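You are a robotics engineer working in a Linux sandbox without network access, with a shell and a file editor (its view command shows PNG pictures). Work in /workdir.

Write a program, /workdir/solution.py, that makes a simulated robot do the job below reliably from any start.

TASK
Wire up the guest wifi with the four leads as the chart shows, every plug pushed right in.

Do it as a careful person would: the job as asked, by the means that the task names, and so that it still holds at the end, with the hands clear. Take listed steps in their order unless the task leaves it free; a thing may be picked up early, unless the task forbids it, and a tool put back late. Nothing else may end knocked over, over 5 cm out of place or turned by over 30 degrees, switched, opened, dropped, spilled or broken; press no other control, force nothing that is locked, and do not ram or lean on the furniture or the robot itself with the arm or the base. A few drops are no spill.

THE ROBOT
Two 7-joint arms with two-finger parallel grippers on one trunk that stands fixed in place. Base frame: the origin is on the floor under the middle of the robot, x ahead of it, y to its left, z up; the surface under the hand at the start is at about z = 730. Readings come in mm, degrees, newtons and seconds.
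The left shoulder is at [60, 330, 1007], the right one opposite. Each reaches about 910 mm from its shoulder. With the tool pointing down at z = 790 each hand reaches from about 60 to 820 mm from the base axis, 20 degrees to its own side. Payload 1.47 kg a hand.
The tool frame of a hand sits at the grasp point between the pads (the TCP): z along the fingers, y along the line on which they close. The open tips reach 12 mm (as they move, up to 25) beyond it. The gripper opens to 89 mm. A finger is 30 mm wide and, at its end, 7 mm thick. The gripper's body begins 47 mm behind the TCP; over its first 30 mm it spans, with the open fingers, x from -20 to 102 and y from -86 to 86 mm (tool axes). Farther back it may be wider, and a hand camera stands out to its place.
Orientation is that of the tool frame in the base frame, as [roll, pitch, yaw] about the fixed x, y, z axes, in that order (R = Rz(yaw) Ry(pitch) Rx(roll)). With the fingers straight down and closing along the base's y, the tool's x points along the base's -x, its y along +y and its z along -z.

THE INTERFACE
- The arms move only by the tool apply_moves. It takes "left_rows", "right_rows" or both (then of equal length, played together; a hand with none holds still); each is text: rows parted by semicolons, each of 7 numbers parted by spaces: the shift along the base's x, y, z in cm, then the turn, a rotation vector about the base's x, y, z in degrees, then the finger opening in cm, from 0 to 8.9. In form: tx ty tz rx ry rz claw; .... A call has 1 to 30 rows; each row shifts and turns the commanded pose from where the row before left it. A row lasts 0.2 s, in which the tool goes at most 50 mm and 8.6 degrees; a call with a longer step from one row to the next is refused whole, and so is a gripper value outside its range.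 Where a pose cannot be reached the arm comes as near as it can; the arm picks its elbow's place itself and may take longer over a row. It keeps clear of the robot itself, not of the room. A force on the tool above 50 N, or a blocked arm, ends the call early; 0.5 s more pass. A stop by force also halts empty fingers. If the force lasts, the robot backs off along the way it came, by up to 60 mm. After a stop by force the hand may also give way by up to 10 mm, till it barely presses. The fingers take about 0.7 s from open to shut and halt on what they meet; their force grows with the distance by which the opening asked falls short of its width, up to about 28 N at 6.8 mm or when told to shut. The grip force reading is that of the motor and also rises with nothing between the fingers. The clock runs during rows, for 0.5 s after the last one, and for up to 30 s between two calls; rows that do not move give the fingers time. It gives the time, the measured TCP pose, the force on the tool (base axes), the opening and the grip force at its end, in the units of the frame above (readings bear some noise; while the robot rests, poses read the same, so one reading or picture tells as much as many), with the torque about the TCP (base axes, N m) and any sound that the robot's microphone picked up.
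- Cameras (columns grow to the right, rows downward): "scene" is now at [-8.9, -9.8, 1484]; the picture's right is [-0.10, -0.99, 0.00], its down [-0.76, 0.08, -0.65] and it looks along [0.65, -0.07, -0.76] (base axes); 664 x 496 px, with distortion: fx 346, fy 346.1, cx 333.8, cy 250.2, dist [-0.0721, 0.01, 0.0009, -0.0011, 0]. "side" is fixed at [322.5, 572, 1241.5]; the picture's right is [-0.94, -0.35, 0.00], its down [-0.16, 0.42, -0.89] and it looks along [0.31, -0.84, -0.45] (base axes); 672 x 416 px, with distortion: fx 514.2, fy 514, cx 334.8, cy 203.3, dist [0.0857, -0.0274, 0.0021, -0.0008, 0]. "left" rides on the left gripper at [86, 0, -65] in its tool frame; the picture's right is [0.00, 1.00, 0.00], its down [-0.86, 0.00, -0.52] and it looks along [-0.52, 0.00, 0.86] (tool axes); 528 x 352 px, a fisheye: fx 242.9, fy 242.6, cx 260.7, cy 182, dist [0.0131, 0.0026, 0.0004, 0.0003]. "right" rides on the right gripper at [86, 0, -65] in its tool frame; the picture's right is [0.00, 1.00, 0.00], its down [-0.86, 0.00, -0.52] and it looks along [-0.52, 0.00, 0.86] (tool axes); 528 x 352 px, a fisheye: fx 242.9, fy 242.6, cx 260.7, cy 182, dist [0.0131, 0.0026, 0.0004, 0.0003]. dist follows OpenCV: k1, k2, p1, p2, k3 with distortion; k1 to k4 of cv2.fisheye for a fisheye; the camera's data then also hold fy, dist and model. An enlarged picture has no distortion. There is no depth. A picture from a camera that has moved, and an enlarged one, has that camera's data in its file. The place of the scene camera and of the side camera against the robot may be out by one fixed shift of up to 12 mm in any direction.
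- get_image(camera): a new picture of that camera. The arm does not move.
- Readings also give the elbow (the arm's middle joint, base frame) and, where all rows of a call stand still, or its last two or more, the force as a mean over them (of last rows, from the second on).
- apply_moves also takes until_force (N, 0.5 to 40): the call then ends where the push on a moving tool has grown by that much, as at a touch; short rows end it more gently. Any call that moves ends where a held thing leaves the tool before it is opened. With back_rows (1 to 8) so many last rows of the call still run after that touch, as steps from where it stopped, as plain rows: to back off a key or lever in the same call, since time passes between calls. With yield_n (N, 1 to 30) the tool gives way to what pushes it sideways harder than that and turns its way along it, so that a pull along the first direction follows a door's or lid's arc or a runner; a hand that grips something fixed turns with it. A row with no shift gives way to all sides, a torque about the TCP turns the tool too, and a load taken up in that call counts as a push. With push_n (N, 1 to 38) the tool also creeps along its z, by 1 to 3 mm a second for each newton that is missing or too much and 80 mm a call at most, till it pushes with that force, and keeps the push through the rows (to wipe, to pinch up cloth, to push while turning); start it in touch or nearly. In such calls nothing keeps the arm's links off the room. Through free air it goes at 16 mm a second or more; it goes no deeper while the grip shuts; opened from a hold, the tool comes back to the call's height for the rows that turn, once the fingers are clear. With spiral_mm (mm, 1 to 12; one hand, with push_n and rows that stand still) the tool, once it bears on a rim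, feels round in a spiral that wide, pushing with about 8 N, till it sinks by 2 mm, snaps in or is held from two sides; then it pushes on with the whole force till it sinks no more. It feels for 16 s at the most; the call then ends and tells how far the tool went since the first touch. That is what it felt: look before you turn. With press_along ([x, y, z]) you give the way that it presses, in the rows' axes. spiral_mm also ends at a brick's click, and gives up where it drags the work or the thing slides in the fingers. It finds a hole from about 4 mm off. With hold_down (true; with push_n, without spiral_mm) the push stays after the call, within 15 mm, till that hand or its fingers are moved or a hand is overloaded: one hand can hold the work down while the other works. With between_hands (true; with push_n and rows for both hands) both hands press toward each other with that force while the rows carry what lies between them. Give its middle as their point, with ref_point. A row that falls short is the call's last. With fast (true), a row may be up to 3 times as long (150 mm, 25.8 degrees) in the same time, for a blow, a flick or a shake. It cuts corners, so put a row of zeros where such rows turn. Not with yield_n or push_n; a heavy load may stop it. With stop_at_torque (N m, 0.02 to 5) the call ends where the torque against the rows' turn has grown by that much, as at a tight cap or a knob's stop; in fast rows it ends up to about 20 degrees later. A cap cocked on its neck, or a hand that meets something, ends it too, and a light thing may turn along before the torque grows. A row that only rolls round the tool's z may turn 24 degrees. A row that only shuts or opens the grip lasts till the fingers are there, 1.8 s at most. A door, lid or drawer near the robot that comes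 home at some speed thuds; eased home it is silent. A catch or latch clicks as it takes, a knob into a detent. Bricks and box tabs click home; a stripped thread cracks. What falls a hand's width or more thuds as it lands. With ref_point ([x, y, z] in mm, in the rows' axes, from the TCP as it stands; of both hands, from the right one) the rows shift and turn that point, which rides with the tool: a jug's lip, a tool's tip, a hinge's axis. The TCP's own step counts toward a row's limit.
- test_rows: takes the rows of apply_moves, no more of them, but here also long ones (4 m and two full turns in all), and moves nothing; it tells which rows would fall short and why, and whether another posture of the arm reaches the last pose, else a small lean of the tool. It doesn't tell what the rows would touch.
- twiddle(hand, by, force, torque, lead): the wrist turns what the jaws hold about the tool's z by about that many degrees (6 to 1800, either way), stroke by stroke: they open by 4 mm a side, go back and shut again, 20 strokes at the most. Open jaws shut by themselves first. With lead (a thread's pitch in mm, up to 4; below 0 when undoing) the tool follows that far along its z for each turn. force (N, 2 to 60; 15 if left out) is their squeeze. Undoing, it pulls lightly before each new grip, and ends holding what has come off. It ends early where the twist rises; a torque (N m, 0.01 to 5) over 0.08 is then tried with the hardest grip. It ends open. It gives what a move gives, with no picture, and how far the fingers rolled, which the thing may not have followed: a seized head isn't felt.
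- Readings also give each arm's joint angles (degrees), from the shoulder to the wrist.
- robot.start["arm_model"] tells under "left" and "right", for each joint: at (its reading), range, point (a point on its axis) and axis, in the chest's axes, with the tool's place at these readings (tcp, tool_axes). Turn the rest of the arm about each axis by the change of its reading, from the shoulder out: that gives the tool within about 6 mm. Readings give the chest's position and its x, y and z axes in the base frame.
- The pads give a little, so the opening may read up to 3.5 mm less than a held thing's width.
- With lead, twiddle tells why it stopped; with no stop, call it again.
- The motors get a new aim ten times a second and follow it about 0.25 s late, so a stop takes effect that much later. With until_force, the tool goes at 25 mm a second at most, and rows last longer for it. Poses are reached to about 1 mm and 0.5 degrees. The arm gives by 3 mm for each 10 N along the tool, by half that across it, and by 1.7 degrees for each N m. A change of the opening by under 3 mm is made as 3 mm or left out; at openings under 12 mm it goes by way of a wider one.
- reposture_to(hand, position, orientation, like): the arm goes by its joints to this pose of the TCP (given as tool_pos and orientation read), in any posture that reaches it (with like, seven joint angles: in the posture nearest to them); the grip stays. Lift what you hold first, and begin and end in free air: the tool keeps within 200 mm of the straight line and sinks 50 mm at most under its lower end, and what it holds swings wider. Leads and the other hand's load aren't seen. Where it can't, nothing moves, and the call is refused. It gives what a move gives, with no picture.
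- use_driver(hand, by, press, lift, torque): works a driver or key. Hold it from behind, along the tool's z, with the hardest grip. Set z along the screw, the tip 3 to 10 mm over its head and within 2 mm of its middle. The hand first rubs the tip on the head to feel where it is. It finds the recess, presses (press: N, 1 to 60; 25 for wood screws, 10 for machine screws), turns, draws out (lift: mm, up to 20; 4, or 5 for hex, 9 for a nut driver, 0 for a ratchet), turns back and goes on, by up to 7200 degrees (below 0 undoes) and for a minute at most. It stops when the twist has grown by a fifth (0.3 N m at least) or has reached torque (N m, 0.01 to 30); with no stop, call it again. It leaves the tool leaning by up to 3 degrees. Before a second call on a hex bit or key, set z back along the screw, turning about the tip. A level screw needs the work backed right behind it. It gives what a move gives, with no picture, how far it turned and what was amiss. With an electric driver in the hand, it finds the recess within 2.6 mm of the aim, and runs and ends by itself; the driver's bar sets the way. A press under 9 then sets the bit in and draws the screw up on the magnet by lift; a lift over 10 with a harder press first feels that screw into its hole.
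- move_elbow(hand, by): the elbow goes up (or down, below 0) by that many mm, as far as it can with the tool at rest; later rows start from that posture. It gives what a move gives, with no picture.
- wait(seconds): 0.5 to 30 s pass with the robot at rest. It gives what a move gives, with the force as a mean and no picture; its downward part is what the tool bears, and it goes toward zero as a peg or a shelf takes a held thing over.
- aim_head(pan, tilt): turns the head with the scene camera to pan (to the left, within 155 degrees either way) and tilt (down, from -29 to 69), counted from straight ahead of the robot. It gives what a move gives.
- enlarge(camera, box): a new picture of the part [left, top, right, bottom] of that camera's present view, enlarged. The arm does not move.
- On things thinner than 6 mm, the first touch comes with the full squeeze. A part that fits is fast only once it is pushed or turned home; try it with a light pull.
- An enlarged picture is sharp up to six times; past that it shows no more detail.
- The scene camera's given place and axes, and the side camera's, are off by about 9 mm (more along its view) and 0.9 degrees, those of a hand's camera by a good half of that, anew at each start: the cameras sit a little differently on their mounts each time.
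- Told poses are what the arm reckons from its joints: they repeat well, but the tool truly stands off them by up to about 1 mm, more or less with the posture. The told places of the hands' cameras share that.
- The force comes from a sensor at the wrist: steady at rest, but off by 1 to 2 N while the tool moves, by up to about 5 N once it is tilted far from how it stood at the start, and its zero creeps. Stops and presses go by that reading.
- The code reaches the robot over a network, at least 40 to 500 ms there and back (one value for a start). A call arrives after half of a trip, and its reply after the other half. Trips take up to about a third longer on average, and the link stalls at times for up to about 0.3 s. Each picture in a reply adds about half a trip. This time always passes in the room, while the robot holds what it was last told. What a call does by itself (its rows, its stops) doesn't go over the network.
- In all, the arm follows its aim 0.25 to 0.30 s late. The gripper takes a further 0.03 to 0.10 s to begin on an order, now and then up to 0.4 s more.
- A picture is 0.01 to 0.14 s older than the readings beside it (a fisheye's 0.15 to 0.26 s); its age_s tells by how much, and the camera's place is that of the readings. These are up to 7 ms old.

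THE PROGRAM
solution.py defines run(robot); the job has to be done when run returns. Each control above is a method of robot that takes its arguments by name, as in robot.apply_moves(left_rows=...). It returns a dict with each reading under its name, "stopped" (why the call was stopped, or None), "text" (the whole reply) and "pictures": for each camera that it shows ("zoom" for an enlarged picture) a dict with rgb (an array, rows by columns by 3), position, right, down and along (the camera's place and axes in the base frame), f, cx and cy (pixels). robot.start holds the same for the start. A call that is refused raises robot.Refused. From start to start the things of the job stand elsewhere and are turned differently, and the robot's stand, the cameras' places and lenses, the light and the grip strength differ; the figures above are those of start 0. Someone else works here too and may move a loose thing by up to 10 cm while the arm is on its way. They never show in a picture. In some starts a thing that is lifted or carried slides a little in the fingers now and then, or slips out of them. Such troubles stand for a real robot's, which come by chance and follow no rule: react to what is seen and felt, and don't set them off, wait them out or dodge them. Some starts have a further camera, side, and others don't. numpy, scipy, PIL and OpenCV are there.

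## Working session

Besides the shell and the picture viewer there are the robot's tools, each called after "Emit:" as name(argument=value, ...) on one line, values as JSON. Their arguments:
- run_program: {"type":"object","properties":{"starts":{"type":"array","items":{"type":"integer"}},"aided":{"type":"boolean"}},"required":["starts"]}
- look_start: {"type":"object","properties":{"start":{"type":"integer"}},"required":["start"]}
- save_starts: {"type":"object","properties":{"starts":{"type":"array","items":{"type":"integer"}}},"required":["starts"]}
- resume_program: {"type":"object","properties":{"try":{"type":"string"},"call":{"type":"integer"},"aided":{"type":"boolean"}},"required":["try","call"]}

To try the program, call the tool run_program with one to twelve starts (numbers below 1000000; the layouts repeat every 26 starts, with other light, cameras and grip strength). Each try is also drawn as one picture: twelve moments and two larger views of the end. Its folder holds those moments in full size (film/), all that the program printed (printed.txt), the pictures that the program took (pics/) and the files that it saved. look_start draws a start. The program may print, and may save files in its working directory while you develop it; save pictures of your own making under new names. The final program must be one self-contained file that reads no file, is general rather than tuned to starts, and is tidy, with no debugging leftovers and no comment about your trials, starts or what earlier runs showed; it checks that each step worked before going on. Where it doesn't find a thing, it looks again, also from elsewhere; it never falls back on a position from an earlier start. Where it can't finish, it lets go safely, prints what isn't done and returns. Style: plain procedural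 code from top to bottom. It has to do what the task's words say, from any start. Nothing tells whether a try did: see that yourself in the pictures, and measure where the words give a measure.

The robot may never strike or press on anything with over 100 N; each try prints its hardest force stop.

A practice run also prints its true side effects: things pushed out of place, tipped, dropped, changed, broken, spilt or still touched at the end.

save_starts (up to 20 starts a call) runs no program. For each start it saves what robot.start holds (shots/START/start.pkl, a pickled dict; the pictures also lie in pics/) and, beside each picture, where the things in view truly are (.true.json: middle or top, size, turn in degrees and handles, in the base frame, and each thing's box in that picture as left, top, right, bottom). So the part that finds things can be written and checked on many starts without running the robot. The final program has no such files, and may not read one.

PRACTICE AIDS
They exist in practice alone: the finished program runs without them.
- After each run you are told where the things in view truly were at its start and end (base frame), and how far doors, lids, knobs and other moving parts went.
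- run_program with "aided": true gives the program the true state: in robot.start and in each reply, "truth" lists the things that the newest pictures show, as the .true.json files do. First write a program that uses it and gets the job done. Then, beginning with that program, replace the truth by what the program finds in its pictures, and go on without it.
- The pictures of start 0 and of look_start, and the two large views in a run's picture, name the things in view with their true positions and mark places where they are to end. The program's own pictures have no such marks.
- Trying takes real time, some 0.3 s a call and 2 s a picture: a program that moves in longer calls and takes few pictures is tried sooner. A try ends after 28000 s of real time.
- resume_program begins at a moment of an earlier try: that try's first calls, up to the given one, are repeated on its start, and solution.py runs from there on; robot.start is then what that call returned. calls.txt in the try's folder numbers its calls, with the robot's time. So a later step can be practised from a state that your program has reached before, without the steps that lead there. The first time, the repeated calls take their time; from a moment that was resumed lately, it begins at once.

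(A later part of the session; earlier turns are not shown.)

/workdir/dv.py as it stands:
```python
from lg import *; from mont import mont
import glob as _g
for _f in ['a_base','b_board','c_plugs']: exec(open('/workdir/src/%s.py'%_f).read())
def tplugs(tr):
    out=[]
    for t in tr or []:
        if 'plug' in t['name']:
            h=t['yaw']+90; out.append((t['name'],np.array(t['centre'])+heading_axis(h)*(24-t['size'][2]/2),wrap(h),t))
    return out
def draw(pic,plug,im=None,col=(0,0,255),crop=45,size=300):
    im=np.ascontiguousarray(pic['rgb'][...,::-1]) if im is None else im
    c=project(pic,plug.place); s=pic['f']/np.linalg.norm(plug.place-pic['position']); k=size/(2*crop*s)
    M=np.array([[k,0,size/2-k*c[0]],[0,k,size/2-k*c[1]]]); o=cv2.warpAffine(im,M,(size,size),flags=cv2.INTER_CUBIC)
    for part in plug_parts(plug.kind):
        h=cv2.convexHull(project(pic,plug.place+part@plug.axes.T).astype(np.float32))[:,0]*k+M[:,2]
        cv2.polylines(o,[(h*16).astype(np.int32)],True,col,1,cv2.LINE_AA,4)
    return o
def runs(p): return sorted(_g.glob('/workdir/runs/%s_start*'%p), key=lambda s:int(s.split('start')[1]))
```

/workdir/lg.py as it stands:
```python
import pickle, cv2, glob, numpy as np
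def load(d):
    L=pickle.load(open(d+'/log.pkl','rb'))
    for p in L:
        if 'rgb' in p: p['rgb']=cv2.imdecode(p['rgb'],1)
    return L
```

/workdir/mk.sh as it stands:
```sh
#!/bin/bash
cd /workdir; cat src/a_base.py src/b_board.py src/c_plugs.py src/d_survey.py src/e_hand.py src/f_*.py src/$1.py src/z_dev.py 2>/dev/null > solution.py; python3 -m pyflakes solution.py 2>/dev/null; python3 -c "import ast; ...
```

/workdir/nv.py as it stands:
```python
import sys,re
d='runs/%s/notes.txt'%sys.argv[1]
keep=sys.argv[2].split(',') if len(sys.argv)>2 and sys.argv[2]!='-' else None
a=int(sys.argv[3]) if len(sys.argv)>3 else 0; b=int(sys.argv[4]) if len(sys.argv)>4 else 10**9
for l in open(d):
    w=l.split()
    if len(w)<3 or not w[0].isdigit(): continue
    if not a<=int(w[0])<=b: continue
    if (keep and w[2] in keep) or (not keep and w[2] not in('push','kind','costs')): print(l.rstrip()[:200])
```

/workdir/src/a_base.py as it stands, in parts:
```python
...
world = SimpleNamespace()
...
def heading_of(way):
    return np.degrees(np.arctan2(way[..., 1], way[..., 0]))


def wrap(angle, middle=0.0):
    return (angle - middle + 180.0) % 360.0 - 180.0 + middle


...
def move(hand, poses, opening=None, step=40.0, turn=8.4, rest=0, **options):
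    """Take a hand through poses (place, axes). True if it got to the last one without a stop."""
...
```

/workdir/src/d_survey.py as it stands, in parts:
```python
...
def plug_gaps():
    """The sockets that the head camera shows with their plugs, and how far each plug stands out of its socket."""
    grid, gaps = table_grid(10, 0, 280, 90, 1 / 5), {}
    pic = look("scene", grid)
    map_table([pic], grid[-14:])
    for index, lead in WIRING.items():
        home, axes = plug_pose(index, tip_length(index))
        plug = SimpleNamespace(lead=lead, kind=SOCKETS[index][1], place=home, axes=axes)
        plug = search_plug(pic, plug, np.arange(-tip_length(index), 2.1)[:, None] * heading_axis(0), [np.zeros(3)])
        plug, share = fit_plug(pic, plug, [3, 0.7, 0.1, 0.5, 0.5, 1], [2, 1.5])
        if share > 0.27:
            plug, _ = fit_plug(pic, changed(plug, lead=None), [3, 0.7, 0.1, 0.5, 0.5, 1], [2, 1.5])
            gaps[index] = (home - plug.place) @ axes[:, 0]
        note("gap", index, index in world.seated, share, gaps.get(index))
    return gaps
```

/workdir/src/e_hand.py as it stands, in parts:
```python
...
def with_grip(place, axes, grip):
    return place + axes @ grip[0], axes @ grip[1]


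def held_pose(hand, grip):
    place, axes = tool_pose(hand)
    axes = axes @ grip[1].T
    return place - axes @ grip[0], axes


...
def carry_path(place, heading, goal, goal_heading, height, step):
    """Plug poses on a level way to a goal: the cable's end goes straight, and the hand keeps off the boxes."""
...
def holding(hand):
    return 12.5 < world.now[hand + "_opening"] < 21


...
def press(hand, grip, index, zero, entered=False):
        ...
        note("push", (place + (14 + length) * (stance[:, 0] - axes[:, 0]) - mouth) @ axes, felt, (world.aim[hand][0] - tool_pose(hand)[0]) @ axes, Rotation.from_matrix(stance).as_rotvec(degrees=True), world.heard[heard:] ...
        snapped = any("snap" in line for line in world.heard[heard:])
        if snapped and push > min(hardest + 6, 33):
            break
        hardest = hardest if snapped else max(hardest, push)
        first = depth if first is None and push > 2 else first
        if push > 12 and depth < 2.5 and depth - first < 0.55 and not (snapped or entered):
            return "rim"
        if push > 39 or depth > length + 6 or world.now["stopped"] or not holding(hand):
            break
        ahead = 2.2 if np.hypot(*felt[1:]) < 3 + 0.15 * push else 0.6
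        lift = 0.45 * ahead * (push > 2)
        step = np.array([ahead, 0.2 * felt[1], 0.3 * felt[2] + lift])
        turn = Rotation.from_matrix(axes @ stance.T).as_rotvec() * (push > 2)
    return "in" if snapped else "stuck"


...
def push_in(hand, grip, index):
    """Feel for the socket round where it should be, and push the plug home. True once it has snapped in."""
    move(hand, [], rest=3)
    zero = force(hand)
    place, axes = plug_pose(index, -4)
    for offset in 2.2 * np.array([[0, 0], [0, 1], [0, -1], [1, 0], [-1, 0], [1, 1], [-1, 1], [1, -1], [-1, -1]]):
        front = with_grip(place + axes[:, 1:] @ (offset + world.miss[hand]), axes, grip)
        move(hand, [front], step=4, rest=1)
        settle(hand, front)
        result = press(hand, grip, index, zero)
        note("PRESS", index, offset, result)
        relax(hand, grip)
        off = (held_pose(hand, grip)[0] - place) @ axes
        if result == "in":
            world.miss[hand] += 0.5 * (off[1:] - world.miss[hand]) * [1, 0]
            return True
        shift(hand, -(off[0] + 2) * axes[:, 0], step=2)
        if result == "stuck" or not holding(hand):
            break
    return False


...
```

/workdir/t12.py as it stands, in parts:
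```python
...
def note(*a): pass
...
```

Emit:
run_program(starts=[29,32,34,35,37,38,39,40,42,43,44,45], aided=true)

```text
start 29: the program ran to its end; ended at 846 s after 478 calls; force stops 0; side effects: none; picture: runs/021_start29/film.png
truly, at the start (base frame, mm): blue lead middle [518.0, 39.0, 733.0]; blue network plug middle [557.0, 187.0, 737.0], turned -15.0 degrees; blue network plug middle [475.0, -108.0, 737.0], turned 164.0 degrees; black lead middle [510.0, -62.0, 735.0]; black round plug middle [480.0, 81.0, 737.0], turned 16.0 degrees; black round plug middle [517.0, -208.0, 737.0], turned 180.0 degrees; white lead middle [575.0, -84.0, 733.0]; white usb plug middle [573.0, 62.0, 737.0], turned 0.0 degrees; white small usb plug middle [573.0, -229.0, 737.0], turned 180.0 degrees; yellow lead middle [610.0, -70.0, 733.0]; yellow network plug middle [622.0, 163.0, 737.0], turned -3.0 degrees; yellow network plug middle [594.0, -303.0, 737.0], turned 177.0 degrees; short pale slat middle [590.0, 311.0, 740.0], turned -1.0 degrees; short red slat middle [600.0, 357.0, 740.0], turned 0.0 degrees; short pale slat middle [595.0, 403.0, 740.0], turned 1.0 degrees
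truly, at the end (base frame, mm): blue lead middle [568.0, 142.0, 765.0]; blue network plug middle [653.0, 182.0, 776.0], turned -90.0 degrees; blue network plug middle [653.0, 105.0, 776.0], turned -90.0 degrees; black lead middle [571.0, -43.0, 766.0]; black round plug middle [651.0, -15.0, 776.0], turned -90.0 degrees; black round plug middle [651.0, -78.0, 776.0], turned -90.0 degrees; white lead middle [571.0, -188.0, 765.0]; white usb plug middle [650.0, -156.0, 776.0], turned -90.0 degrees; white small usb plug middle [649.0, -225.0, 775.0], turned -89.0 degrees; yellow lead middle [556.0, -121.0, 751.0]; yellow network plug middle [652.0, 25.0, 776.0], turned -90.0 degrees; yellow network plug middle [652.0, -268.0, 776.0], turned -90.0 degrees; short red slat middle [478.0, 520.0, 740.0], turned -90.0 degrees; short pale slat middle [595.0, 403.0, 740.0], turned 1.0 degrees; short red slat middle [600.0, 357.0, 740.0], turned 0.0 degrees; short pale slat middle [590.0, 311.0, 740.0], turned -1.0 degrees
All four leads are plugged in.

start 32: the program ran to its end; ended at 852 s after 453 calls; force stops 0; side effects: none; picture: runs/021_start32/film.png
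truly, at the start (base frame, mm): blue lead middle [492.0, 164.0, 733.0]; blue network plug middle [515.0, 316.0, 737.0], turned -8.0 degrees; blue network plug middle [467.0, 13.0, 737.0], turned 171.0 degrees; black lead middle [536.0, 62.0, 733.0]; black round plug middle [526.0, 209.0, 737.0], turned 1.0 degrees; black round plug middle [555.0, -83.0, 737.0], turned -170.0 degrees; white lead middle [608.0, 39.0, 733.0]; white usb plug middle [586.0, 184.0, 737.0], turned 9.0 degrees; white small usb plug middle [627.0, -105.0, 737.0], turned -172.0 degrees; yellow lead middle [617.0, 58.0, 733.0]; yellow network plug middle [580.0, 288.0, 737.0], turned 10.0 degrees; yellow network plug middle [649.0, -174.0, 737.0], turned -171.0 degrees; short pale slat middle [640.0, 411.0, 740.0], turned -1.0 degrees
truly, at the end (base frame, mm): blue lead middle [619.0, 243.0, 763.0]; blue network plug middle [703.0, 282.0, 776.0], turned -90.0 degrees; blue network plug middle [702.0, 205.0, 775.0], turned -90.0 degrees; black lead middle [620.0, 52.0, 766.0]; black round plug middle [701.0, 85.0, 776.0], turned -90.0 degrees; black round plug middle [701.0, 22.0, 776.0], turned -90.0 degrees; white lead middle [621.0, -87.0, 766.0]; white usb plug middle [700.0, -56.0, 776.0], turned -90.0 degrees; white small usb plug middle [699.0, -124.0, 776.0], turned -90.0 degrees; yellow lead middle [606.0, -22.0, 751.0]; yellow network plug middle [703.0, 125.0, 776.0], turned -90.0 degrees; yellow network plug middle [702.0, -168.0, 776.0], turned -90.0 degrees; short pale slat middle [640.0, 411.0, 740.0], turned -1.0 degrees; short red slat middle [650.0, 457.0, 740.0], turned 0.0 degrees; short pale slat middle [645.0, 503.0, 740.0], turned 1.0 degrees; short red slat middle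 [528.0, 620.0, 740.0], turned -90.0 degrees
All four leads are plugged in.

start 34: the program ran to its end; ended at 815 s after 456 calls; force stops 0; side effects: none; picture: runs/021_start34/film.png
truly, at the start (base frame, mm): blue lead middle [475.0, 29.0, 733.0]; blue network plug middle [449.0, 180.0, 737.0], turned 9.0 degrees; blue network plug middle [498.0, -123.0, 737.0], turned -171.0 degrees; black lead middle [548.0, -61.0, 735.0]; black round plug middle [589.0, 78.0, 737.0], turned -26.0 degrees; black round plug middle [532.0, -207.0, 737.0], turned 177.0 degrees; white lead middle [554.0, -199.0, 734.0]; white usb plug middle [575.0, -54.0, 737.0], turned -10.0 degrees; white small usb plug middle [531.0, -343.0, 737.0], turned 171.0 degrees; yellow lead middle [560.0, -73.0, 733.0]; yellow network plug middle [531.0, 159.0, 737.0], turned 5.0 degrees; yellow network plug middle [584.0, -305.0, 737.0], turned -173.0 degrees
truly, at the end (base frame, mm): blue lead middle [568.0, 92.0, 767.0]; blue network plug middle [653.0, 132.0, 776.0], turned -90.0 degrees; blue network plug middle [652.0, 55.0, 777.0], turned -90.0 degrees; black lead middle [571.0, -93.0, 766.0]; black round plug middle [651.0, -65.0, 776.0], turned -90.0 degrees; black round plug middle [651.0, -128.0, 776.0], turned -90.0 degrees; white lead middle [571.0, -237.0, 766.0]; white usb plug middle [650.0, -206.0, 776.0], turned -90.0 degrees; white small usb plug middle [649.0, -274.0, 776.0], turned -90.0 degrees; yellow lead middle [556.0, -171.0, 751.0]; yellow network plug middle [652.0, -25.0, 776.0], turned -90.0 degrees; yellow network plug middle [652.0, -318.0, 776.0], turned -90.0 degrees; short red slat middle [478.0, 470.0, 740.0], turned -90.0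 degrees; short pale slat middle [595.0, 353.0, 740.0], turned 1.0 degrees; pot stand frame middle [600.0, 490.0, 740.0], turned -90.0 degrees; short red slat middle [600.0, 307.0, 740.0], turned 0.0 degrees
All four leads are plugged in.

start 35: the program ran to its end; ended at 997 s after 490 calls; force stops 0; side effects: none; picture: runs/021_start35/film.png
truly, at the start (base frame, mm): blue lead middle [547.0, 87.0, 733.0]; blue network plug middle [597.0, 232.0, 737.0], turned -19.0 degrees; blue network plug middle [495.0, -57.0, 737.0], turned 161.0 degrees; black lead middle [543.0, -107.0, 733.0]; black round plug middle [575.0, 36.0, 737.0], turned -13.0 degrees; black round plug middle [508.0, -250.0, 737.0], turned 167.0 degrees; white lead middle [608.0, -161.0, 733.0]; white usb plug middle [613.0, -14.0, 737.0], turned -3.0 degrees; white small usb plug middle [600.0, -306.0, 737.0], turned 177.0 degrees; yellow lead middle [659.0, -61.0, 733.0]; yellow network plug middle [640.0, 171.0, 737.0], turned 4.0 degrees; yellow network plug middle [675.0, -294.0, 737.0], turned -176.0 degrees
truly, at the end (base frame, mm): blue lead middle [618.0, 142.0, 765.0]; blue network plug middle [703.0, 182.0, 776.0], turned -90.0 degrees; blue network plug middle [703.0, 105.0, 776.0], turned -90.0 degrees; black lead middle [621.0, -43.0, 766.0]; black round plug middle [701.0, -15.0, 776.0], turned -90.0 degrees; black round plug middle [701.0, -78.0, 776.0], turned -90.0 degrees; white lead middle [621.0, -187.0, 766.0]; white usb plug middle [700.0, -156.0, 776.0], turned -90.0 degrees; white small usb plug middle [699.0, -224.0, 776.0], turned -90.0 degrees; yellow lead middle [606.0, -122.0, 751.0]; yellow network plug middle [702.0,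 25.0, 776.0], turned -90.0 degrees; yellow network plug middle [702.0, -268.0, 776.0], turned -90.0 degrees; short red slat middle [528.0, 520.0, 740.0], turned -90.0 degrees; short pale slat middle [645.0, 403.0, 740.0], turned 1.0 degrees; short red slat middle [650.0, 357.0, 740.0], turned 0.0 degrees; short pale slat middle [640.0, 311.0, 740.0], turned -1.0 degrees
All four leads are plugged in.

start 37: the program ran to its end; ended at 917 s after 469 calls; force stops 0; side effects: none; picture: runs/021_start37/film.png
truly, at the start (base frame, mm): blue lead middle [525.0, -45.0, 733.0]; blue network plug middle [544.0, 107.0, 737.0], turned -8.0 degrees; blue network plug middle [504.0, -197.0, 737.0], turned 172.0 degrees; black lead middle [581.0, -111.0, 733.0]; black round plug middle [593.0, 35.0, 737.0], turned -5.0 degrees; black round plug middle [566.0, -257.0, 737.0], turned 175.0 degrees; white lead middle [597.0, -180.0, 733.0]; white usb plug middle [615.0, -35.0, 737.0], turned -7.0 degrees; white small usb plug middle [577.0, -324.0, 737.0], turned 173.0 degrees; yellow lead middle [666.0, -85.0, 733.0]; yellow network plug middle [666.0, 148.0, 737.0], turned -1.0 degrees; yellow network plug middle [662.0, -319.0, 737.0], turned 180.0 degrees; short pale slat middle [640.0, 211.0, 740.0], turned -1.0 degrees; short red slat middle [650.0, 257.0, 740.0], turned 0.0 degrees; short pale slat middle [645.0, 303.0, 740.0], turned 1.0 degrees; short red slat middle [528.0, 420.0, 740.0], turned -90.0 degrees
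truly, at the end (base frame, mm): blue lead middle [618.0, 43.0, 765.0]; blue network plug middle [702.0, 82.0, 776.0], turned -91.0 degrees; blue network plug middle [702.0, 5.0, 776.0], turned -90.0 degrees; black lead middle [621.0, -144.0, 763.0]; black round plug middle [700.0, -115.0, 775.0], turned -90.0 degrees; black round plug middle [701.0, -178.0, 776.0], turned -90.0 degrees; white lead middle [621.0, -287.0, 766.0]; white usb plug middle [700.0, -256.0, 776.0], turned -90.0 degrees; white small usb plug middle [699.0, -324.0, 776.0], turned -90.0 degrees; yellow lead middle [606.0, -221.0, 751.0]; yellow network plug middle [702.0, -75.0, 776.0], turned -90.0 degrees; yellow network plug middle [702.0, -368.0, 776.0], turned -90.0 degrees; short red slat middle [528.0, 420.0, 740.0], turned -90.0 degrees; pot stand frame middle [650.0, 440.0, 740.0], turned -90.0 degrees; short pale slat middle [645.0, 303.0, 740.0], turned 1.0 degrees; short red slat middle [650.0, 257.0, 740.0], turned 0.0 degrees
All four leads are plugged in.

start 38: the program ran to its end; ended at 814 s after 487 calls; force stops 0; side effects: none; picture: runs/021_start38/film.png
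truly, at the start (base frame, mm): blue lead middle [513.0, -31.0, 733.0]; blue network plug middle [509.0, 122.0, 737.0], turned 1.0 degrees; blue network plug middle [513.0, -185.0, 737.0], turned -179.0 degrees; black lead middle [540.0, 44.0, 735.0]; black round plug middle [581.0, 185.0, 737.0], turned -17.0 degrees; black round plug middle [495.0, -96.0, 737.0], turned 162.0 degrees; white lead middle [621.0, -92.0, 733.0]; white usb plug middle [627.0, 54.0, 737.0], turned -3.0 degrees; white small usb plug middle [613.0, -237.0, 737.0], turned 177.0 degrees; yellow lead middle [647.0, 19.0, 733.0]; yellow network plug middle [622.0, 251.0, 737.0], turned 6.0 degrees; yellow network plug middle [668.0, -214.0, 737.0], turned -174.0 degrees; short pale slat middle [640.0, 361.0, 740.0], turned -1.0 degrees
truly, at the end (base frame, mm): blue lead middle [619.0, 196.0, 764.0]; blue network plug middle [703.0, 232.0, 776.0], turned -90.0 degrees; blue network plug middle [703.0, 155.0, 776.0], turned -90.0 degrees; black lead middle [620.0, 2.0, 766.0]; black round plug middle [701.0, 35.0, 776.0], turned -90.0 degrees; black round plug middle [701.0, -28.0, 776.0], turned -90.0 degrees; white lead middle [621.0, -137.0, 766.0]; white usb plug middle [700.0, -106.0, 776.0], turned -90.0 degrees; white small usb plug middle [699.0, -174.0, 776.0], turned -90.0 degrees; yellow lead middle [606.0, -72.0, 751.0]; yellow network plug middle [702.0, 74.0, 776.0], turned -90.0 degrees; yellow network plug middle [702.0, -218.0, 776.0], turned -90.0 degrees; short red slat middle [528.0, 570.0, 740.0], turned -90.0 degrees; short pale slat middle [640.0, 361.0, 740.0], turned -1.0 degrees; short red slat middle [650.0, 407.0, 740.0], turned 0.0 degrees; short pale slat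 middle [645.0, 453.0, 740.0], turned 1.0 degrees
All four leads are plugged in.

start 39: the program ran to its end; ended at 900 s after 525 calls; force stops 0; side effects: none; picture: runs/021_start39/film.png
truly, at the start (base frame, mm): blue lead middle [472.0, -8.0, 733.0]; blue network plug middle [474.0, 145.0, 737.0], turned -1.0 degrees; blue network plug middle [467.0, -162.0, 737.0], turned 179.0 degrees; black lead middle [572.0, -65.0, 733.0]; black round plug middle [569.0, 81.0, 737.0], turned 1.0 degrees; black round plug middle [572.0, -212.0, 737.0], turned -179.0 degrees; white lead middle [614.0, -161.0, 733.0]; white usb plug middle [617.0, -15.0, 737.0], turned 1.0 degrees; white small usb plug middle [601.0, -306.0, 737.0], turned 175.0 degrees; yellow lead middle [632.0, -21.0, 733.0]; yellow network plug middle [606.0, 211.0, 737.0], turned 6.0 degrees; yellow network plug middle [654.0, -253.0, 737.0], turned -174.0 degrees; short pale slat middle [640.0, 311.0, 740.0], turned -1.0 degrees; short red slat middle [650.0, 357.0, 740.0], turned 0.0 degrees
truly, at the end (base frame, mm): blue lead middle [618.0, 142.0, 765.0]; blue network plug middle [702.0, 182.0, 776.0], turned -90.0 degrees; blue network plug middle [702.0, 104.0, 776.0], turned -90.0 degrees; black lead middle [620.0, -44.0, 766.0]; black round plug middle [701.0, -15.0, 776.0], turned -89.0 degrees; black round plug middle [701.0, -78.0, 776.0], turned -90.0 degrees; white lead middle [621.0, -187.0, 765.0]; white usb plug middle [700.0, -156.0, 775.0], turned -90.0 degrees; white small usb plug middle [699.0, -224.0, 776.0], turned -90.0 degrees; yellow lead middle [606.0, -121.0, 751.0]; yellow network plug middle [702.0, 24.0, 776.0], turned -89.0 degrees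; yellow network plug middle [702.0, -268.0, 776.0], turned -90.0 degrees; short red slat middle [528.0, 520.0, 740.0], turned -90.0 degrees; short pale slat middle [645.0, 403.0, 740.0], turned 1.0 degrees; short red slat middle [650.0, 357.0, 740.0], turned 0.0 degrees; short pale slat middle [640.0, 311.0, 740.0], turned -1.0 degrees
All four leads are plugged in.

start 40: the program ran to its end; ended at 766 s after 468 calls; force stops 0; side effects: none; picture: runs/021_start40/film.png
truly, at the start (base frame, mm): blue lead middle [434.0, -21.0, 733.0]; blue network plug middle [445.0, 132.0, 737.0], turned -5.0 degrees; blue network plug middle [419.0, -174.0, 737.0], turned 175.0 degrees; black lead middle [515.0, -54.0, 733.0]; black round plug middle [553.0, 88.0, 737.0], turned -16.0 degrees; black round plug middle [473.0, -195.0, 737.0], turned 164.0 degrees; white lead middle [528.0, -167.0, 733.0]; white usb plug middle [545.0, -21.0, 737.0], turned -7.0 degrees; white small usb plug middle [508.0, -311.0, 737.0], turned 173.0 degrees; yellow lead middle [607.0, -68.0, 733.0]; yellow network plug middle [615.0, 165.0, 737.0], turned -2.0 degrees; yellow network plug middle [596.0, -301.0, 737.0], turned 178.0 degrees; short pale slat middle [590.0, 261.0, 740.0], turned -1.0 degrees
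truly, at the end (base frame, mm): blue lead middle [568.0, 92.0, 766.0]; blue network plug middle [653.0, 132.0, 776.0], turned -90.0 degrees; blue network plug middle [652.0, 55.0, 776.0], turned -90.0 degrees; black lead middle [571.0, -93.0, 766.0]; black round plug middle [651.0, -65.0, 776.0], turned -90.0 degrees; black round plug middle [651.0, -128.0, 776.0], turned -90.0 degrees; white lead middle [571.0, -237.0, 766.0]; white usb plug middle [650.0, -206.0, 776.0], turned -90.0 degrees; white small usb plug middle [649.0, -274.0, 776.0], turned -90.0 degrees; yellow lead middle [556.0, -171.0, 752.0]; yellow network plug middle [652.0, -25.0, 777.0], turned -90.0 degrees; yellow network plug middle [652.0, -318.0, 776.0], turned -90.0 degrees; short red slat middle [478.0, 470.0, 740.0], turned -90.0 degrees; short pale slat middle [595.0, 353.0, 740.0], turned 1.0 degrees; pot stand frame middle [600.0, 490.0, 740.0], turned -90.0 degrees; short red slat middle [600.0, 307.0, 740.0], turned 0.0 degrees
All four leads are plugged in.

start 42: the program ran to its end; ended at 786 s after 470 calls; force stops 0; side effects: none; picture: runs/021_start42/film.png
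truly, at the start (base frame, mm): blue lead middle [498.0, 28.0, 733.0]; blue network plug middle [500.0, 182.0, 737.0], turned -1.0 degrees; blue network plug middle [493.0, -125.0, 737.0], turned 179.0 degrees; black lead middle [528.0, -53.0, 733.0]; black round plug middle [548.0, 92.0, 737.0], turned -8.0 degrees; black round plug middle [505.0, -198.0, 737.0], turned 172.0 degrees; white lead middle [608.0, -41.0, 733.0]; white usb plug middle [613.0, 105.0, 737.0], turned -3.0 degrees; white small usb plug middle [601.0, -186.0, 737.0], turned 177.0 degrees; yellow lead middle [635.0, 70.0, 733.0]; yellow network plug middle [608.0, 302.0, 737.0], turned 6.0 degrees; yellow network plug middle [659.0, -162.0, 737.0], turned -174.0 degrees; short pale slat middle [640.0, 361.0, 740.0], turned -1.0 degrees; short red slat middle [650.0, 407.0, 740.0], turned 0.0 degrees
truly, at the end (base frame, mm): blue lead middle [618.0, 192.0, 765.0]; blue network plug middle [703.0, 232.0, 776.0], turned -90.0 degrees; blue network plug middle [703.0, 155.0, 776.0], turned -90.0 degrees; black lead middle [620.0, 3.0, 766.0]; black round plug middle [701.0, 35.0, 776.0], turned -90.0 degrees; black round plug middle [701.0, -28.0, 776.0], turned -90.0 degrees; white lead middle [621.0, -137.0, 766.0]; white usb plug middle [700.0, -106.0, 776.0], turned -90.0 degrees; white small usb plug middle [699.0, -174.0, 776.0], turned -90.0 degrees; yellow lead middle [606.0, -71.0, 751.0]; yellow network plug middle [702.0, 74.0, 776.0], turned -90.0 degrees; yellow network plug middle [702.0, -218.0, 776.0], turned -90.0 degrees; short red slat middle [528.0, 570.0, 740.0], turned -90.0 degrees; short pale slat middle [640.0, 361.0, 740.0], turned -1.0 degrees; short red slat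 middle [650.0, 407.0, 740.0], turned 0.0 degrees; short pale slat middle [645.0, 453.0, 740.0], turned 1.0 degrees
All four leads are plugged in.

start 43: the program ran to its end; ended at 721 s after 444 calls; force stops 0; side effects: none; picture: runs/021_start43/film.png
truly, at the start (base frame, mm): blue lead middle [466.0, -86.0, 733.0]; blue network plug middle [472.0, 67.0, 737.0], turned -3.0 degrees; blue network plug middle [456.0, -239.0, 737.0], turned 177.0 degrees; black lead middle [509.0, -70.0, 733.0]; black round plug middle [510.0, 76.0, 737.0], turned -1.0 degrees; black round plug middle [505.0, -217.0, 737.0], turned 179.0 degrees; white lead middle [522.0, -232.0, 733.0]; white usb plug middle [551.0, -88.0, 737.0], turned -11.0 degrees; white small usb plug middle [488.0, -373.0, 737.0], turned 167.0 degrees; yellow lead middle [568.0, -152.0, 733.0]; yellow network plug middle [549.0, 80.0, 737.0], turned 7.0 degrees; yellow network plug middle [572.0, -385.0, 737.0], turned -177.0 degrees; short pale slat middle [590.0, 211.0, 740.0], turned -1.0 degrees; short red slat middle [600.0, 257.0, 740.0], turned 0.0 degrees
truly, at the end (base frame, mm): blue lead middle [568.0, 42.0, 765.0]; blue network plug middle [652.0, 82.0, 776.0], turned -90.0 degrees; blue network plug middle [652.0, 4.0, 776.0], turned -90.0 degrees; black lead middle [571.0, -143.0, 764.0]; black round plug middle [650.0, -115.0, 775.0], turned -90.0 degrees; black round plug middle [651.0, -178.0, 776.0], turned -90.0 degrees; white lead middle [571.0, -287.0, 766.0]; white usb plug middle [650.0, -256.0, 776.0], turned -90.0 degrees; white small usb plug middle [649.0, -324.0, 776.0], turned -90.0 degrees; yellow lead middle [556.0, -222.0, 751.0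]; yellow network plug middle [652.0, -75.0, 776.0], turned -90.0 degrees; yellow network plug middle [652.0, -368.0, 776.0], turned -90.0 degrees; short red slat middle [478.0, 420.0, 740.0], turned -90.0 degrees; pot stand frame middle [600.0, 440.0, 740.0], turned -90.0 degrees; short pale slat middle [595.0, 303.0, 740.0], turned 1.0 degrees; short red slat middle [600.0, 257.0, 740.0], turned 0.0 degrees
All four leads are plugged in.

start 44: the program ran to its end; ended at 795 s after 459 calls; force stops 0; side effects: none; picture: runs/021_start44/film.png
truly, at the start (base frame, mm): blue lead middle [450.0, 24.0, 733.0]; blue network plug middle [504.0, 167.0, 737.0], turned -21.0 degrees; blue network plug middle [393.0, -119.0, 737.0], turned 159.0 degrees; black lead middle [516.0, -94.0, 733.0]; black round plug middle [523.0, 53.0, 737.0], turned -3.0 degrees; black round plug middle [507.0, -240.0, 737.0], turned 177.0 degrees; white lead middle [583.0, -126.0, 733.0]; white usb plug middle [585.0, 20.0, 737.0], turned -1.0 degrees; white small usb plug middle [572.0, -271.0, 737.0], turned 172.0 degrees; yellow lead middle [557.0, -119.0, 733.0]; yellow network plug middle [568.0, 114.0, 737.0], turned 0.0 degrees; yellow network plug middle [553.0, -350.0, 737.0], turned -169.0 degrees; short pale slat middle [590.0, 261.0, 740.0], turned -1.0 degrees; short red slat middle [600.0, 307.0, 740.0], turned 0.0 degrees; short pale slat middle [595.0, 353.0, 740.0], turned 1.0 degrees
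truly, at the end (base frame, mm): blue lead middle [568.0, 93.0, 764.0]; blue network plug middle [652.0, 132.0, 776.0], turned -91.0 degrees; blue network plug middle [652.0, 55.0, 776.0], turned -90.0 degrees; black lead middle [571.0, -93.0, 766.0]; black round plug middle [651.0, -65.0, 776.0], turned -90.0 degrees; black round plug middle [651.0, -128.0, 776.0], turned -90.0 degrees; white lead middle [571.0, -237.0, 766.0]; white usb plug middle [650.0, -206.0, 776.0], turned -90.0 degrees; white small usb plug middle [649.0, -274.0, 776.0], turned -90.0 degrees; yellow lead middle [556.0, -172.0, 750.0]; yellow network plug middle [652.0, -25.0, 775.0], turned -90.0 degrees; yellow network plug middle [652.0, -318.0, 776.0], turned -90.0 degrees; short red slat middle [478.0, 470.0, 740.0], turned -90.0 degrees; short pale slat middle [595.0, 353.0, 740.0], turned 1.0 degrees; pot stand frame middle [600.0, 490.0, 740.0], turned -90.0 degrees; short red slat middle [600.0, 307.0, 740.0], turned 0.0 degrees
All four leads are plugged in.

start 45: the program ran to its end; ended at 884 s after 500 calls; force stops 0; side effects: none; picture: runs/021_start45/film.png
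truly, at the start (base frame, mm): blue lead middle [551.0, 83.0, 733.0]; blue network plug middle [598.0, 229.0, 737.0], turned -18.0 degrees; blue network plug middle [502.0, -62.0, 737.0], turned 162.0 degrees; black lead middle [629.0, 16.0, 733.0]; black round plug middle [622.0, 162.0, 737.0], turned 2.0 degrees; black round plug middle [634.0, -131.0, 737.0], turned -178.0 degrees; white lead middle [579.0, -95.0, 733.0]; white usb plug middle [587.0, 51.0, 737.0], turned -4.0 degrees; white small usb plug middle [568.0, -240.0, 737.0], turned 176.0 degrees; yellow lead middle [660.0, 34.0, 733.0]; yellow network plug middle [672.0, 267.0, 737.0], turned -3.0 degrees; yellow network plug middle [644.0, -199.0, 737.0], turned 177.0 degrees
truly, at the end (base frame, mm): blue lead middle [618.0, 192.0, 765.0]; blue network plug middle [703.0, 232.0, 776.0], turned -90.0 degrees; blue network plug middle [703.0, 155.0, 776.0], turned -90.0 degrees; black lead middle [620.0, 2.0, 766.0]; black round plug middle [701.0, 35.0, 776.0], turned -90.0 degrees; black round plug middle [701.0, -28.0, 776.0], turned -90.0 degrees; white lead middle [621.0, -137.0, 766.0]; white usb plug middle [700.0, -106.0, 776.0], turned -90.0 degrees; white small usb plug middle [699.0, -174.0, 776.0], turned -90.0 degrees; yellow lead middle [606.0, -71.0, 751.0]; yellow network plug middle [702.0, 75.0, 776.0], turned -90.0 degrees; yellow network plug middle [702.0, -218.0, 776.0], turned -90.0 degrees; short red slat middle [528.0, 570.0, 740.0], turned -90.0 degrees; short pale slat middle [640.0, 361.0, 740.0], turned -1.0 degrees; short red slat middle [650.0, 407.0, 740.0], turned 0.0 degrees; short pale slat middle [645.0, 453.0, 740.0], turned 1.0 degrees
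All four leads are plugged in.
```

```bash
cd /workdir && cp -r src src_v4 && cat > an.py <<'E'
# anomalies and a short account of each run
import sys,re,glob,numpy as np
for d in sorted(glob.glob('runs/%s_start*'%sys.argv[1]), key=lambda s:int(s.split('start')[1])):
    if not glob.glob(d+'/notes.txt'): continue
    line=''; gin=[]; gout=[]; sh=[]; cost=None; F=[]; hard=0; snapped=False
    for l in open(d+'/notes.txt'):
        w=l.split(); v=[[float(x) for x in g.split()] for g in re.findall(r'\[([-\d. ]*?)\]',l)]
        if len(w)<3: continue
        k=w[2]
        if k=='adjust': cost=w[3]
        if k=='CHOSE': line+=' %s%s%s%s'%(w[3][0],w[5],{'insert':'I','aside':'a'}.get(w[6],w[6]),'b' if w[10]!='0' else ''); n=w[0]
        if k=='inspect' and (float(w[-1])<.8 or float(w[-2])>float(w[-3])+.2): line+='[insp %s %s %s@%s]'%(*w[-3:],w[0])
        if k=='blocked': line+='[BLOCKED@%s]'%w[0]
        if k=='touch' and v[0][2]>2.5: line+='[T%.0f]'%v[0][2]
        if k=='closed' and abs(float(w[3])-16)>.35: line+='[c%.1f]'%float(w[3])
        if k=='carried' and w[3]!='True': line+='[NOTCARRIED@%s %s]'%(w[0],'lost' if 'left the' in l else 'force' if 'stopped' in l else 'short')
        if k=='down' and v[0][2]>4: line+='[dn%.0f]'%v[0][2]
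        if k=='push':
            if 'snap' not in l: hard=max(hard,-v[1][0])
        if k=='PRESS':
            if w[-1]!='in': line+='[%s]'%w[-1]
            else: F.append(hard)
            hard=0
        if k in('NOTE','HOME'): line+='[%s@%s]'%(' '.join(w[2:])[:70],w[0])
        if k=='gap':
            if w[4]=='True': sh.append(float(w[5])); gin.append(float(w[6]) if w[6]!='None' else 99)
            else: gout.append(float(w[5]))
    print(d[9:],'cal',cost,line)
    if gin: print('    gap %.1f..%.1f share in>=%.2f out<=%.2f  F<=%.0f'%(min(gin),max(gin),min(sh),max(gout+[0]),max(F+[0])))
E
python3 an.py 021
```

```text
start29 cal 4.50  r4a r5a l0a r1a r7a r8a[T4] r9I l3drag[c18.0] l3I r8I r7I l0I l1I r5I r4I
    gap -1.2..1.0 share in>=0.46 out<=0.24  F<=24
start32 cal 6.20  l0a l1a l4a r5a r8a l7a[c16.8] r9I l3I r8I r7I l4I l5I l0I l1I
    gap -1.1..1.1 share in>=0.39 out<=0.17  F<=26
start34 cal 6.60  l0a r1a r5a r4a[T4] r8a r7a[T4] r9I r3I r8I r7I r5I r4I l0I l1I[rim]
    gap -1.5..0.4 share in>=0.42 out<=0.25  F<=20
start35 cal 5.30  l1a l0a l4a r5a r7a r8a l3drag[c17.6] r9drag[c17.2] r9I l3I r8I r7I r5I r4I l0I l1I
    gap -1.3..1.2 share in>=0.51 out<=0.16  F<=19
start37 cal 6.20  l0a r1a r4a r5a[T5] r8a r7a r9drag[c18.0] r9I r3I r8I r7I r5I r4I l0I l1I
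    gap -1.1..1.3 share in>=0.44 out<=0.25  F<=31
start38 cal 5.50  l4a r5a[T4][NOTCARRIED@60 force] r5a[T4] l0a r1a r8a l7a r9drag[c17.5] r9I l3I r8I r7I l0I l1I l4I l5I
    gap -0.6..0.8 share in>=0.44 out<=0.26  F<=19
start39 cal 13.50  l0a r1a l4a r5a r8a r7a[T4] r9drag[c17.6] r9I[rim][rim][rim][rim] l3I r8I[rim][rim][rim][rim] r7I r5I r4I l0I l1I
    gap -0.8..0.8 share in>=0.49 out<=0.19  F<=16
start40 cal 9.30  l0a r1a r5a l4a r8a r7a r9I r3I[rim] r8I r7I r5I r4I l0I l1I[rim]
    gap -1.6..0.3 share in>=0.55 out<=0.25  F<=23
start42 cal 7.70  l0a r1a l4a r5a r8a l7a r9drag[c17.6] r9I l3I r8I r7I l4I l5I l0I l1I
    gap -2.4..0.6 share in>=0.48 out<=0.20  F<=29
start43 cal 7.40  l0a r1a r5a[T4] r4a r8a r7a r9I r3I r8I r7I r5I r4I l0I l1I
    gap -1.2..0.8 share in>=0.41 out<=0.23  F<=20
start44 cal 8.20  l0a r1a r5a l4a l3a r9tug[T14] r9a r8I r7I r9I r3I r5I r4I l0I l1I
    gap -1.1..0.6 share in>=0.51 out<=0.25  F<=24
start45 cal 4.20  l0a r1a r8a l7a l4a r5a[T4] r9drag[c17.6] r9I l3I l4I r5I r8I[HOME 8 2.38 right 10 True 15.90 [-0.6 -2.3 -0.3]@364] r7I l0I l1I
    gap -0.7..2.4 share in>=0.43 out<=0.21  F<=39
```

```bash
cd /workdir && python3 nv.py 021_start45 push,PRESS,closed,HOME 340 385 | cut -c1-130; grep -h "gap 8 True" runs/021_start45/notes.txt | head -3; python3 - <<'E'
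from dv import *
L=load('runs/021_start45')
for p in L:
    if 'plug_gaps' in p['tags'] and 330<p['n']<420: print(p['n'],[(t['centre'],t['yaw'],t['tilt']) for t in p['truth'] if 'small' in t['name']])
E
python3 nv.py 021_start39 PRESS,board | cut -c1-230;  python3 nv.py 021_start38 - 49 64 | cut -c1-170; grep -h " gap . False" runs/021*/notes.txt | awk '$6>0.2{print $4}' | sort | uniq -c
```

```text
342 615 push [-1.1 -0.3 -0.9] [-1.6 0.1 -0.9] [0.5 -0.1 0.7] [0.0 0.2 -0.2] ()
343 616 push [-0.2 -0.2 -0.9] [-5.1 -0.3 1.0] [1.8 -0.3 0.5] [-0.1 0.3 -0.2] ()
344 618 push [0.5 -0.1 -0.8] [-7.6 -0.9 0.6] [3.3 -0.2 1.7] [0.2 0.0 0.2] ()
345 619 push [0.5 -0.1 -0.9] [-10.0 -0.6 -0.4] [5.3 -0.2 2.7] [0.2 0.4 0.2] ()
346 620 push [0.8 -0.1 -0.9] [-14.0 -1.7 1.1] [7.1 -0.6 3.5] [-0.4 0.1 -0.3] ()
347 622 push [1.0 -0.3 -0.9] [-18.4 -1.7 1.5] [9.0 -0.6 4.6] [-0.3 0.4 0.3] ()
348 623 push [2.3 -0.6 -0.8] [-19.9 -2.0 0.8] [9.8 -0.8 5.7] [-0.1 0.5 -0.1] ()
349 624 push [2.4 -0.7 -0.9] [-22.5 -2.3 -0.1] [11.8 -1.0 6.8] [0.2 0.2 0.1] ()
350 626 push [5.5 -0.8 -0.7] [-19.4 -1.9 -1.1] [10.8 -1.2 7.5] [0.2 0.2 0.1] (heard: snap)
351 627 push [5.5 -0.7 -0.6] [-23.4 -2.6 -0.8] [12.9 -1.7 8.0] [-0.2 0.1 0.1] (heard: snap)
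352 628 push [5.6 -0.7 -0.6] [-27.7 -2.6 0.9] [15.0 -2.2 8.6] [-0.2 0.3 0.1] (heard: snap)
353 630 push [5.6 -0.9 -0.5] [-31.4 -2.5 1.5] [17.1 -2.6 9.6] [0.2 0.3 -0.1] (heard: snap)
353 630 PRESS 8 [0.0 0.0] in
364 653 HOME 8 2.38 right 10 True 15.90 [-0.6 -2.3 -0.3]
365 655 push [4.4 -0.6 -0.4] [-7.6 -3.1 3.6] [2.6 0.6 0.3] [-0.1 0.2 0.1] ()
366 656 push [4.4 -0.6 -0.4] [-8.7 -2.4 2.7] [3.1 0.1 1.4] [-0.1 0.4 0.2] ()
367 658 push [4.5 -0.7 -0.4] [-11.3 -2.2 1.4] [5.1 -0.3 3.1] [-0.0 0.2 0.1] ()
368 659 push [4.5 -0.7 -0.4] [-15.8 -2.7 2.0] [7.1 -0.7 4.3] [-0.0 0.5 0.1] ()
369 660 push [4.6 -0.6 -0.4] [-18.4 -2.4 2.2] [9.2 -1.3 5.7] [-0.1 0.3 0.1] ()
370 661 push [4.6 -0.7 -0.4] [-21.8 -2.1 1.3] [11.2 -1.8 7.0] [-0.1 0.6 -0.0] ()
371 663 push [4.7 -0.7 -0.4] [-27.5 -2.1 2.2] [13.1 -2.2 8.0] [0.1 0.6 -0.1] ()
372 664 push [4.7 -0.7 -0.3] [-30.0 -1.9 2.1] [15.0 -2.5 9.3] [0.2 0.5 0.1] ()
373 665 push [4.9 -0.6 -0.2] [-34.1 -2.9 2.9] [17.1 -2.9 10.8] [-0.2 -0.0 0.2] ()
374 666 push [5.0 -0.5 -0.0] [-37.7 -3.0 1.9] [19.2 -3.7 12.4] [-0.2 0.1 -0.0] ()
375 668 push [5.4 -0.6 0.1] [-38.3 -1.7 1.3] [20.8 -4.3 13.7] [-0.1 0.3 -0.0] ()
376 669 push [10.4 -0.7 1.7] [-32.5 -1.1 -2.5] [18.0 -4.4 13.5] [0.4 -0.1 -0.0] ()
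377 671 push [10.6 -0.6 1.7] [-38.1 -1.5 0.3] [20.1 -4.7 13.8] [0.1 -0.1 -0.1] ()
378 672 push [11.1 -0.4 1.4] [-38.8 0.0 1.1] [21.7 -5.2 15.1] [-0.3 0.2 0.1] ()
379 673 push [13.5 -0.5 1.3] [-38.7 -0.3 0.0] [21.4 -5.0 16.4] [0.1 0.2 0.1] ()
360 641 gap 8 True 0.90 2.38
386 686 gap 8 True 0.88 -0.02
423 750 gap 8 True 0.87 0.10
360 [([699.0, -174.0, 774.0], -90.0, 96)]
386 [([699.0, -174.0, 776.0], -90.0, 90)]
24 39 board [713.5 -42.0 776.0 0.5] {'left': [-2.3, -0.3, -4.7, -0.4, 0.4, -0.3], 'right': [-1.5, -2.1, 6.9, -0.4, -0.6, -0.6], 'scene': [-1.7, 0.5, 4.8, -0.1, -0.4, 0.3]}
194 356 PRESS 9 [0.0 0.0] rim
200 364 PRESS 9 [0.0 2.2] rim
209 377 PRESS 9 [0.0 -2.2] rim
217 387 PRESS 9 [2.2 0.0] rim
233 408 PRESS 9 [-2.2 0.0] in
268 465 PRESS 3 [0.0 0.0] in
296 517 PRESS 8 [0.0 0.0] rim
305 528 PRESS 8 [0.0 2.2] rim
313 539 PRESS 8 [0.0 -2.2] rim
320 548 PRESS 8 [2.2 0.0] rim
331 563 PRESS 8 [-2.2 0.0] in
367 625 PRESS 7 [0.0 0.0] in
404 689 PRESS 5 [0.0 0.0] in
442 756 PRESS 4 [0.0 0.0] in
480 822 PRESS 0 [0.0 0.0] in
518 889 PRESS 1 [0.0 0.0] in
49 80 CHOSE right black 5 aside -79.21 0 0 0 [310.0 -150.3] -89.52
51 86 inspect black round [1.1 -0.8 -5.1] -79.73 1.00 0.00 1.00
57 97 touch [0.3 0.2 3.8] [-0.1 -0.3 0.8]
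59 100 closed 16.00 27.80 [0.3 -0.1 4.2] [0.1 -0.4 0.6]
60 100 carried False stopped in row 1 (right hand): the force on the tool changed by as muc [0.0 -0.5 0.8] 16.00 (10.10 24.20 15.20 124.40 -10.90 32.90 112.90)
62 102 down [499.8 -122.9 0.1]
     34 8
```

```bash
cd /workdir && grep -h "PRESS.* in" runs/01[46]*/notes.txt runs/021*/notes.txt | awk '{print $5,$6}' | sort | uniq -c; python3 - <<'E'
def sub(path, old, new, count=1):
    s=open(path).read(); assert old in s, (path, old[:60]); open(path,'w').write(s.replace(old,new,count))
sub('src/d_survey.py','if share > 0.27:','if share > 0.32:')
sub('src/e_hand.py','world.miss[hand] += 0.5 *','world.miss[hand] += 0.7 *')
sub('src/e_hand.py','if push > 39 or','if push > (35 if entered else 39) or')
E
(cat src/m_v4.py; cat <<'E'

_carry = carry
_R = {}
def carry(plan, grip, goal, heading, height):
    if not _R: _R.update(rng=np.random.default_rng(int(abs(world.board[1]) * 1000)), n=0)
    rng = _R["rng"]
    if _R["n"] < 3 and rng.random() < (0.4 if plan.action == "insert" else 0.12):
        _R["n"] += 1
        path = carry_path(held_pose(plan.hand, grip)[0], plan.heading, goal, heading, height, 8)
        k = max(1, int(len(path) * min(1.0, rng.uniform(0.2, 1.3))))
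        move(plan.hand, [with_grip(*pose, grip) for pose in path[:k]], step=25, until_force=6)
        move(plan.hand, [], 30.0, rest=4)
        move(plan.hand, [], 0.0, rest=4)
        note("NOTE", "DROP", k, len(path), world.now[plan.hand + "_opening"])
        plan.heading = wrap(heading_of(held_pose(plan.hand, grip)[1][:, 0]), (plan.heading + heading) / 2)
        if not holding(plan.hand):
            return False
    return _carry(plan, grip, goal, heading, height)
E
) > src/m_x4.py; ./mk.sh m_x4
```

```text
      3 [-2.2 0.0]
      2 [0.0 -2.2]
    226 [0.0 0.0]
      5 [0.0 2.2]
      3 [2.2 0.0]
```

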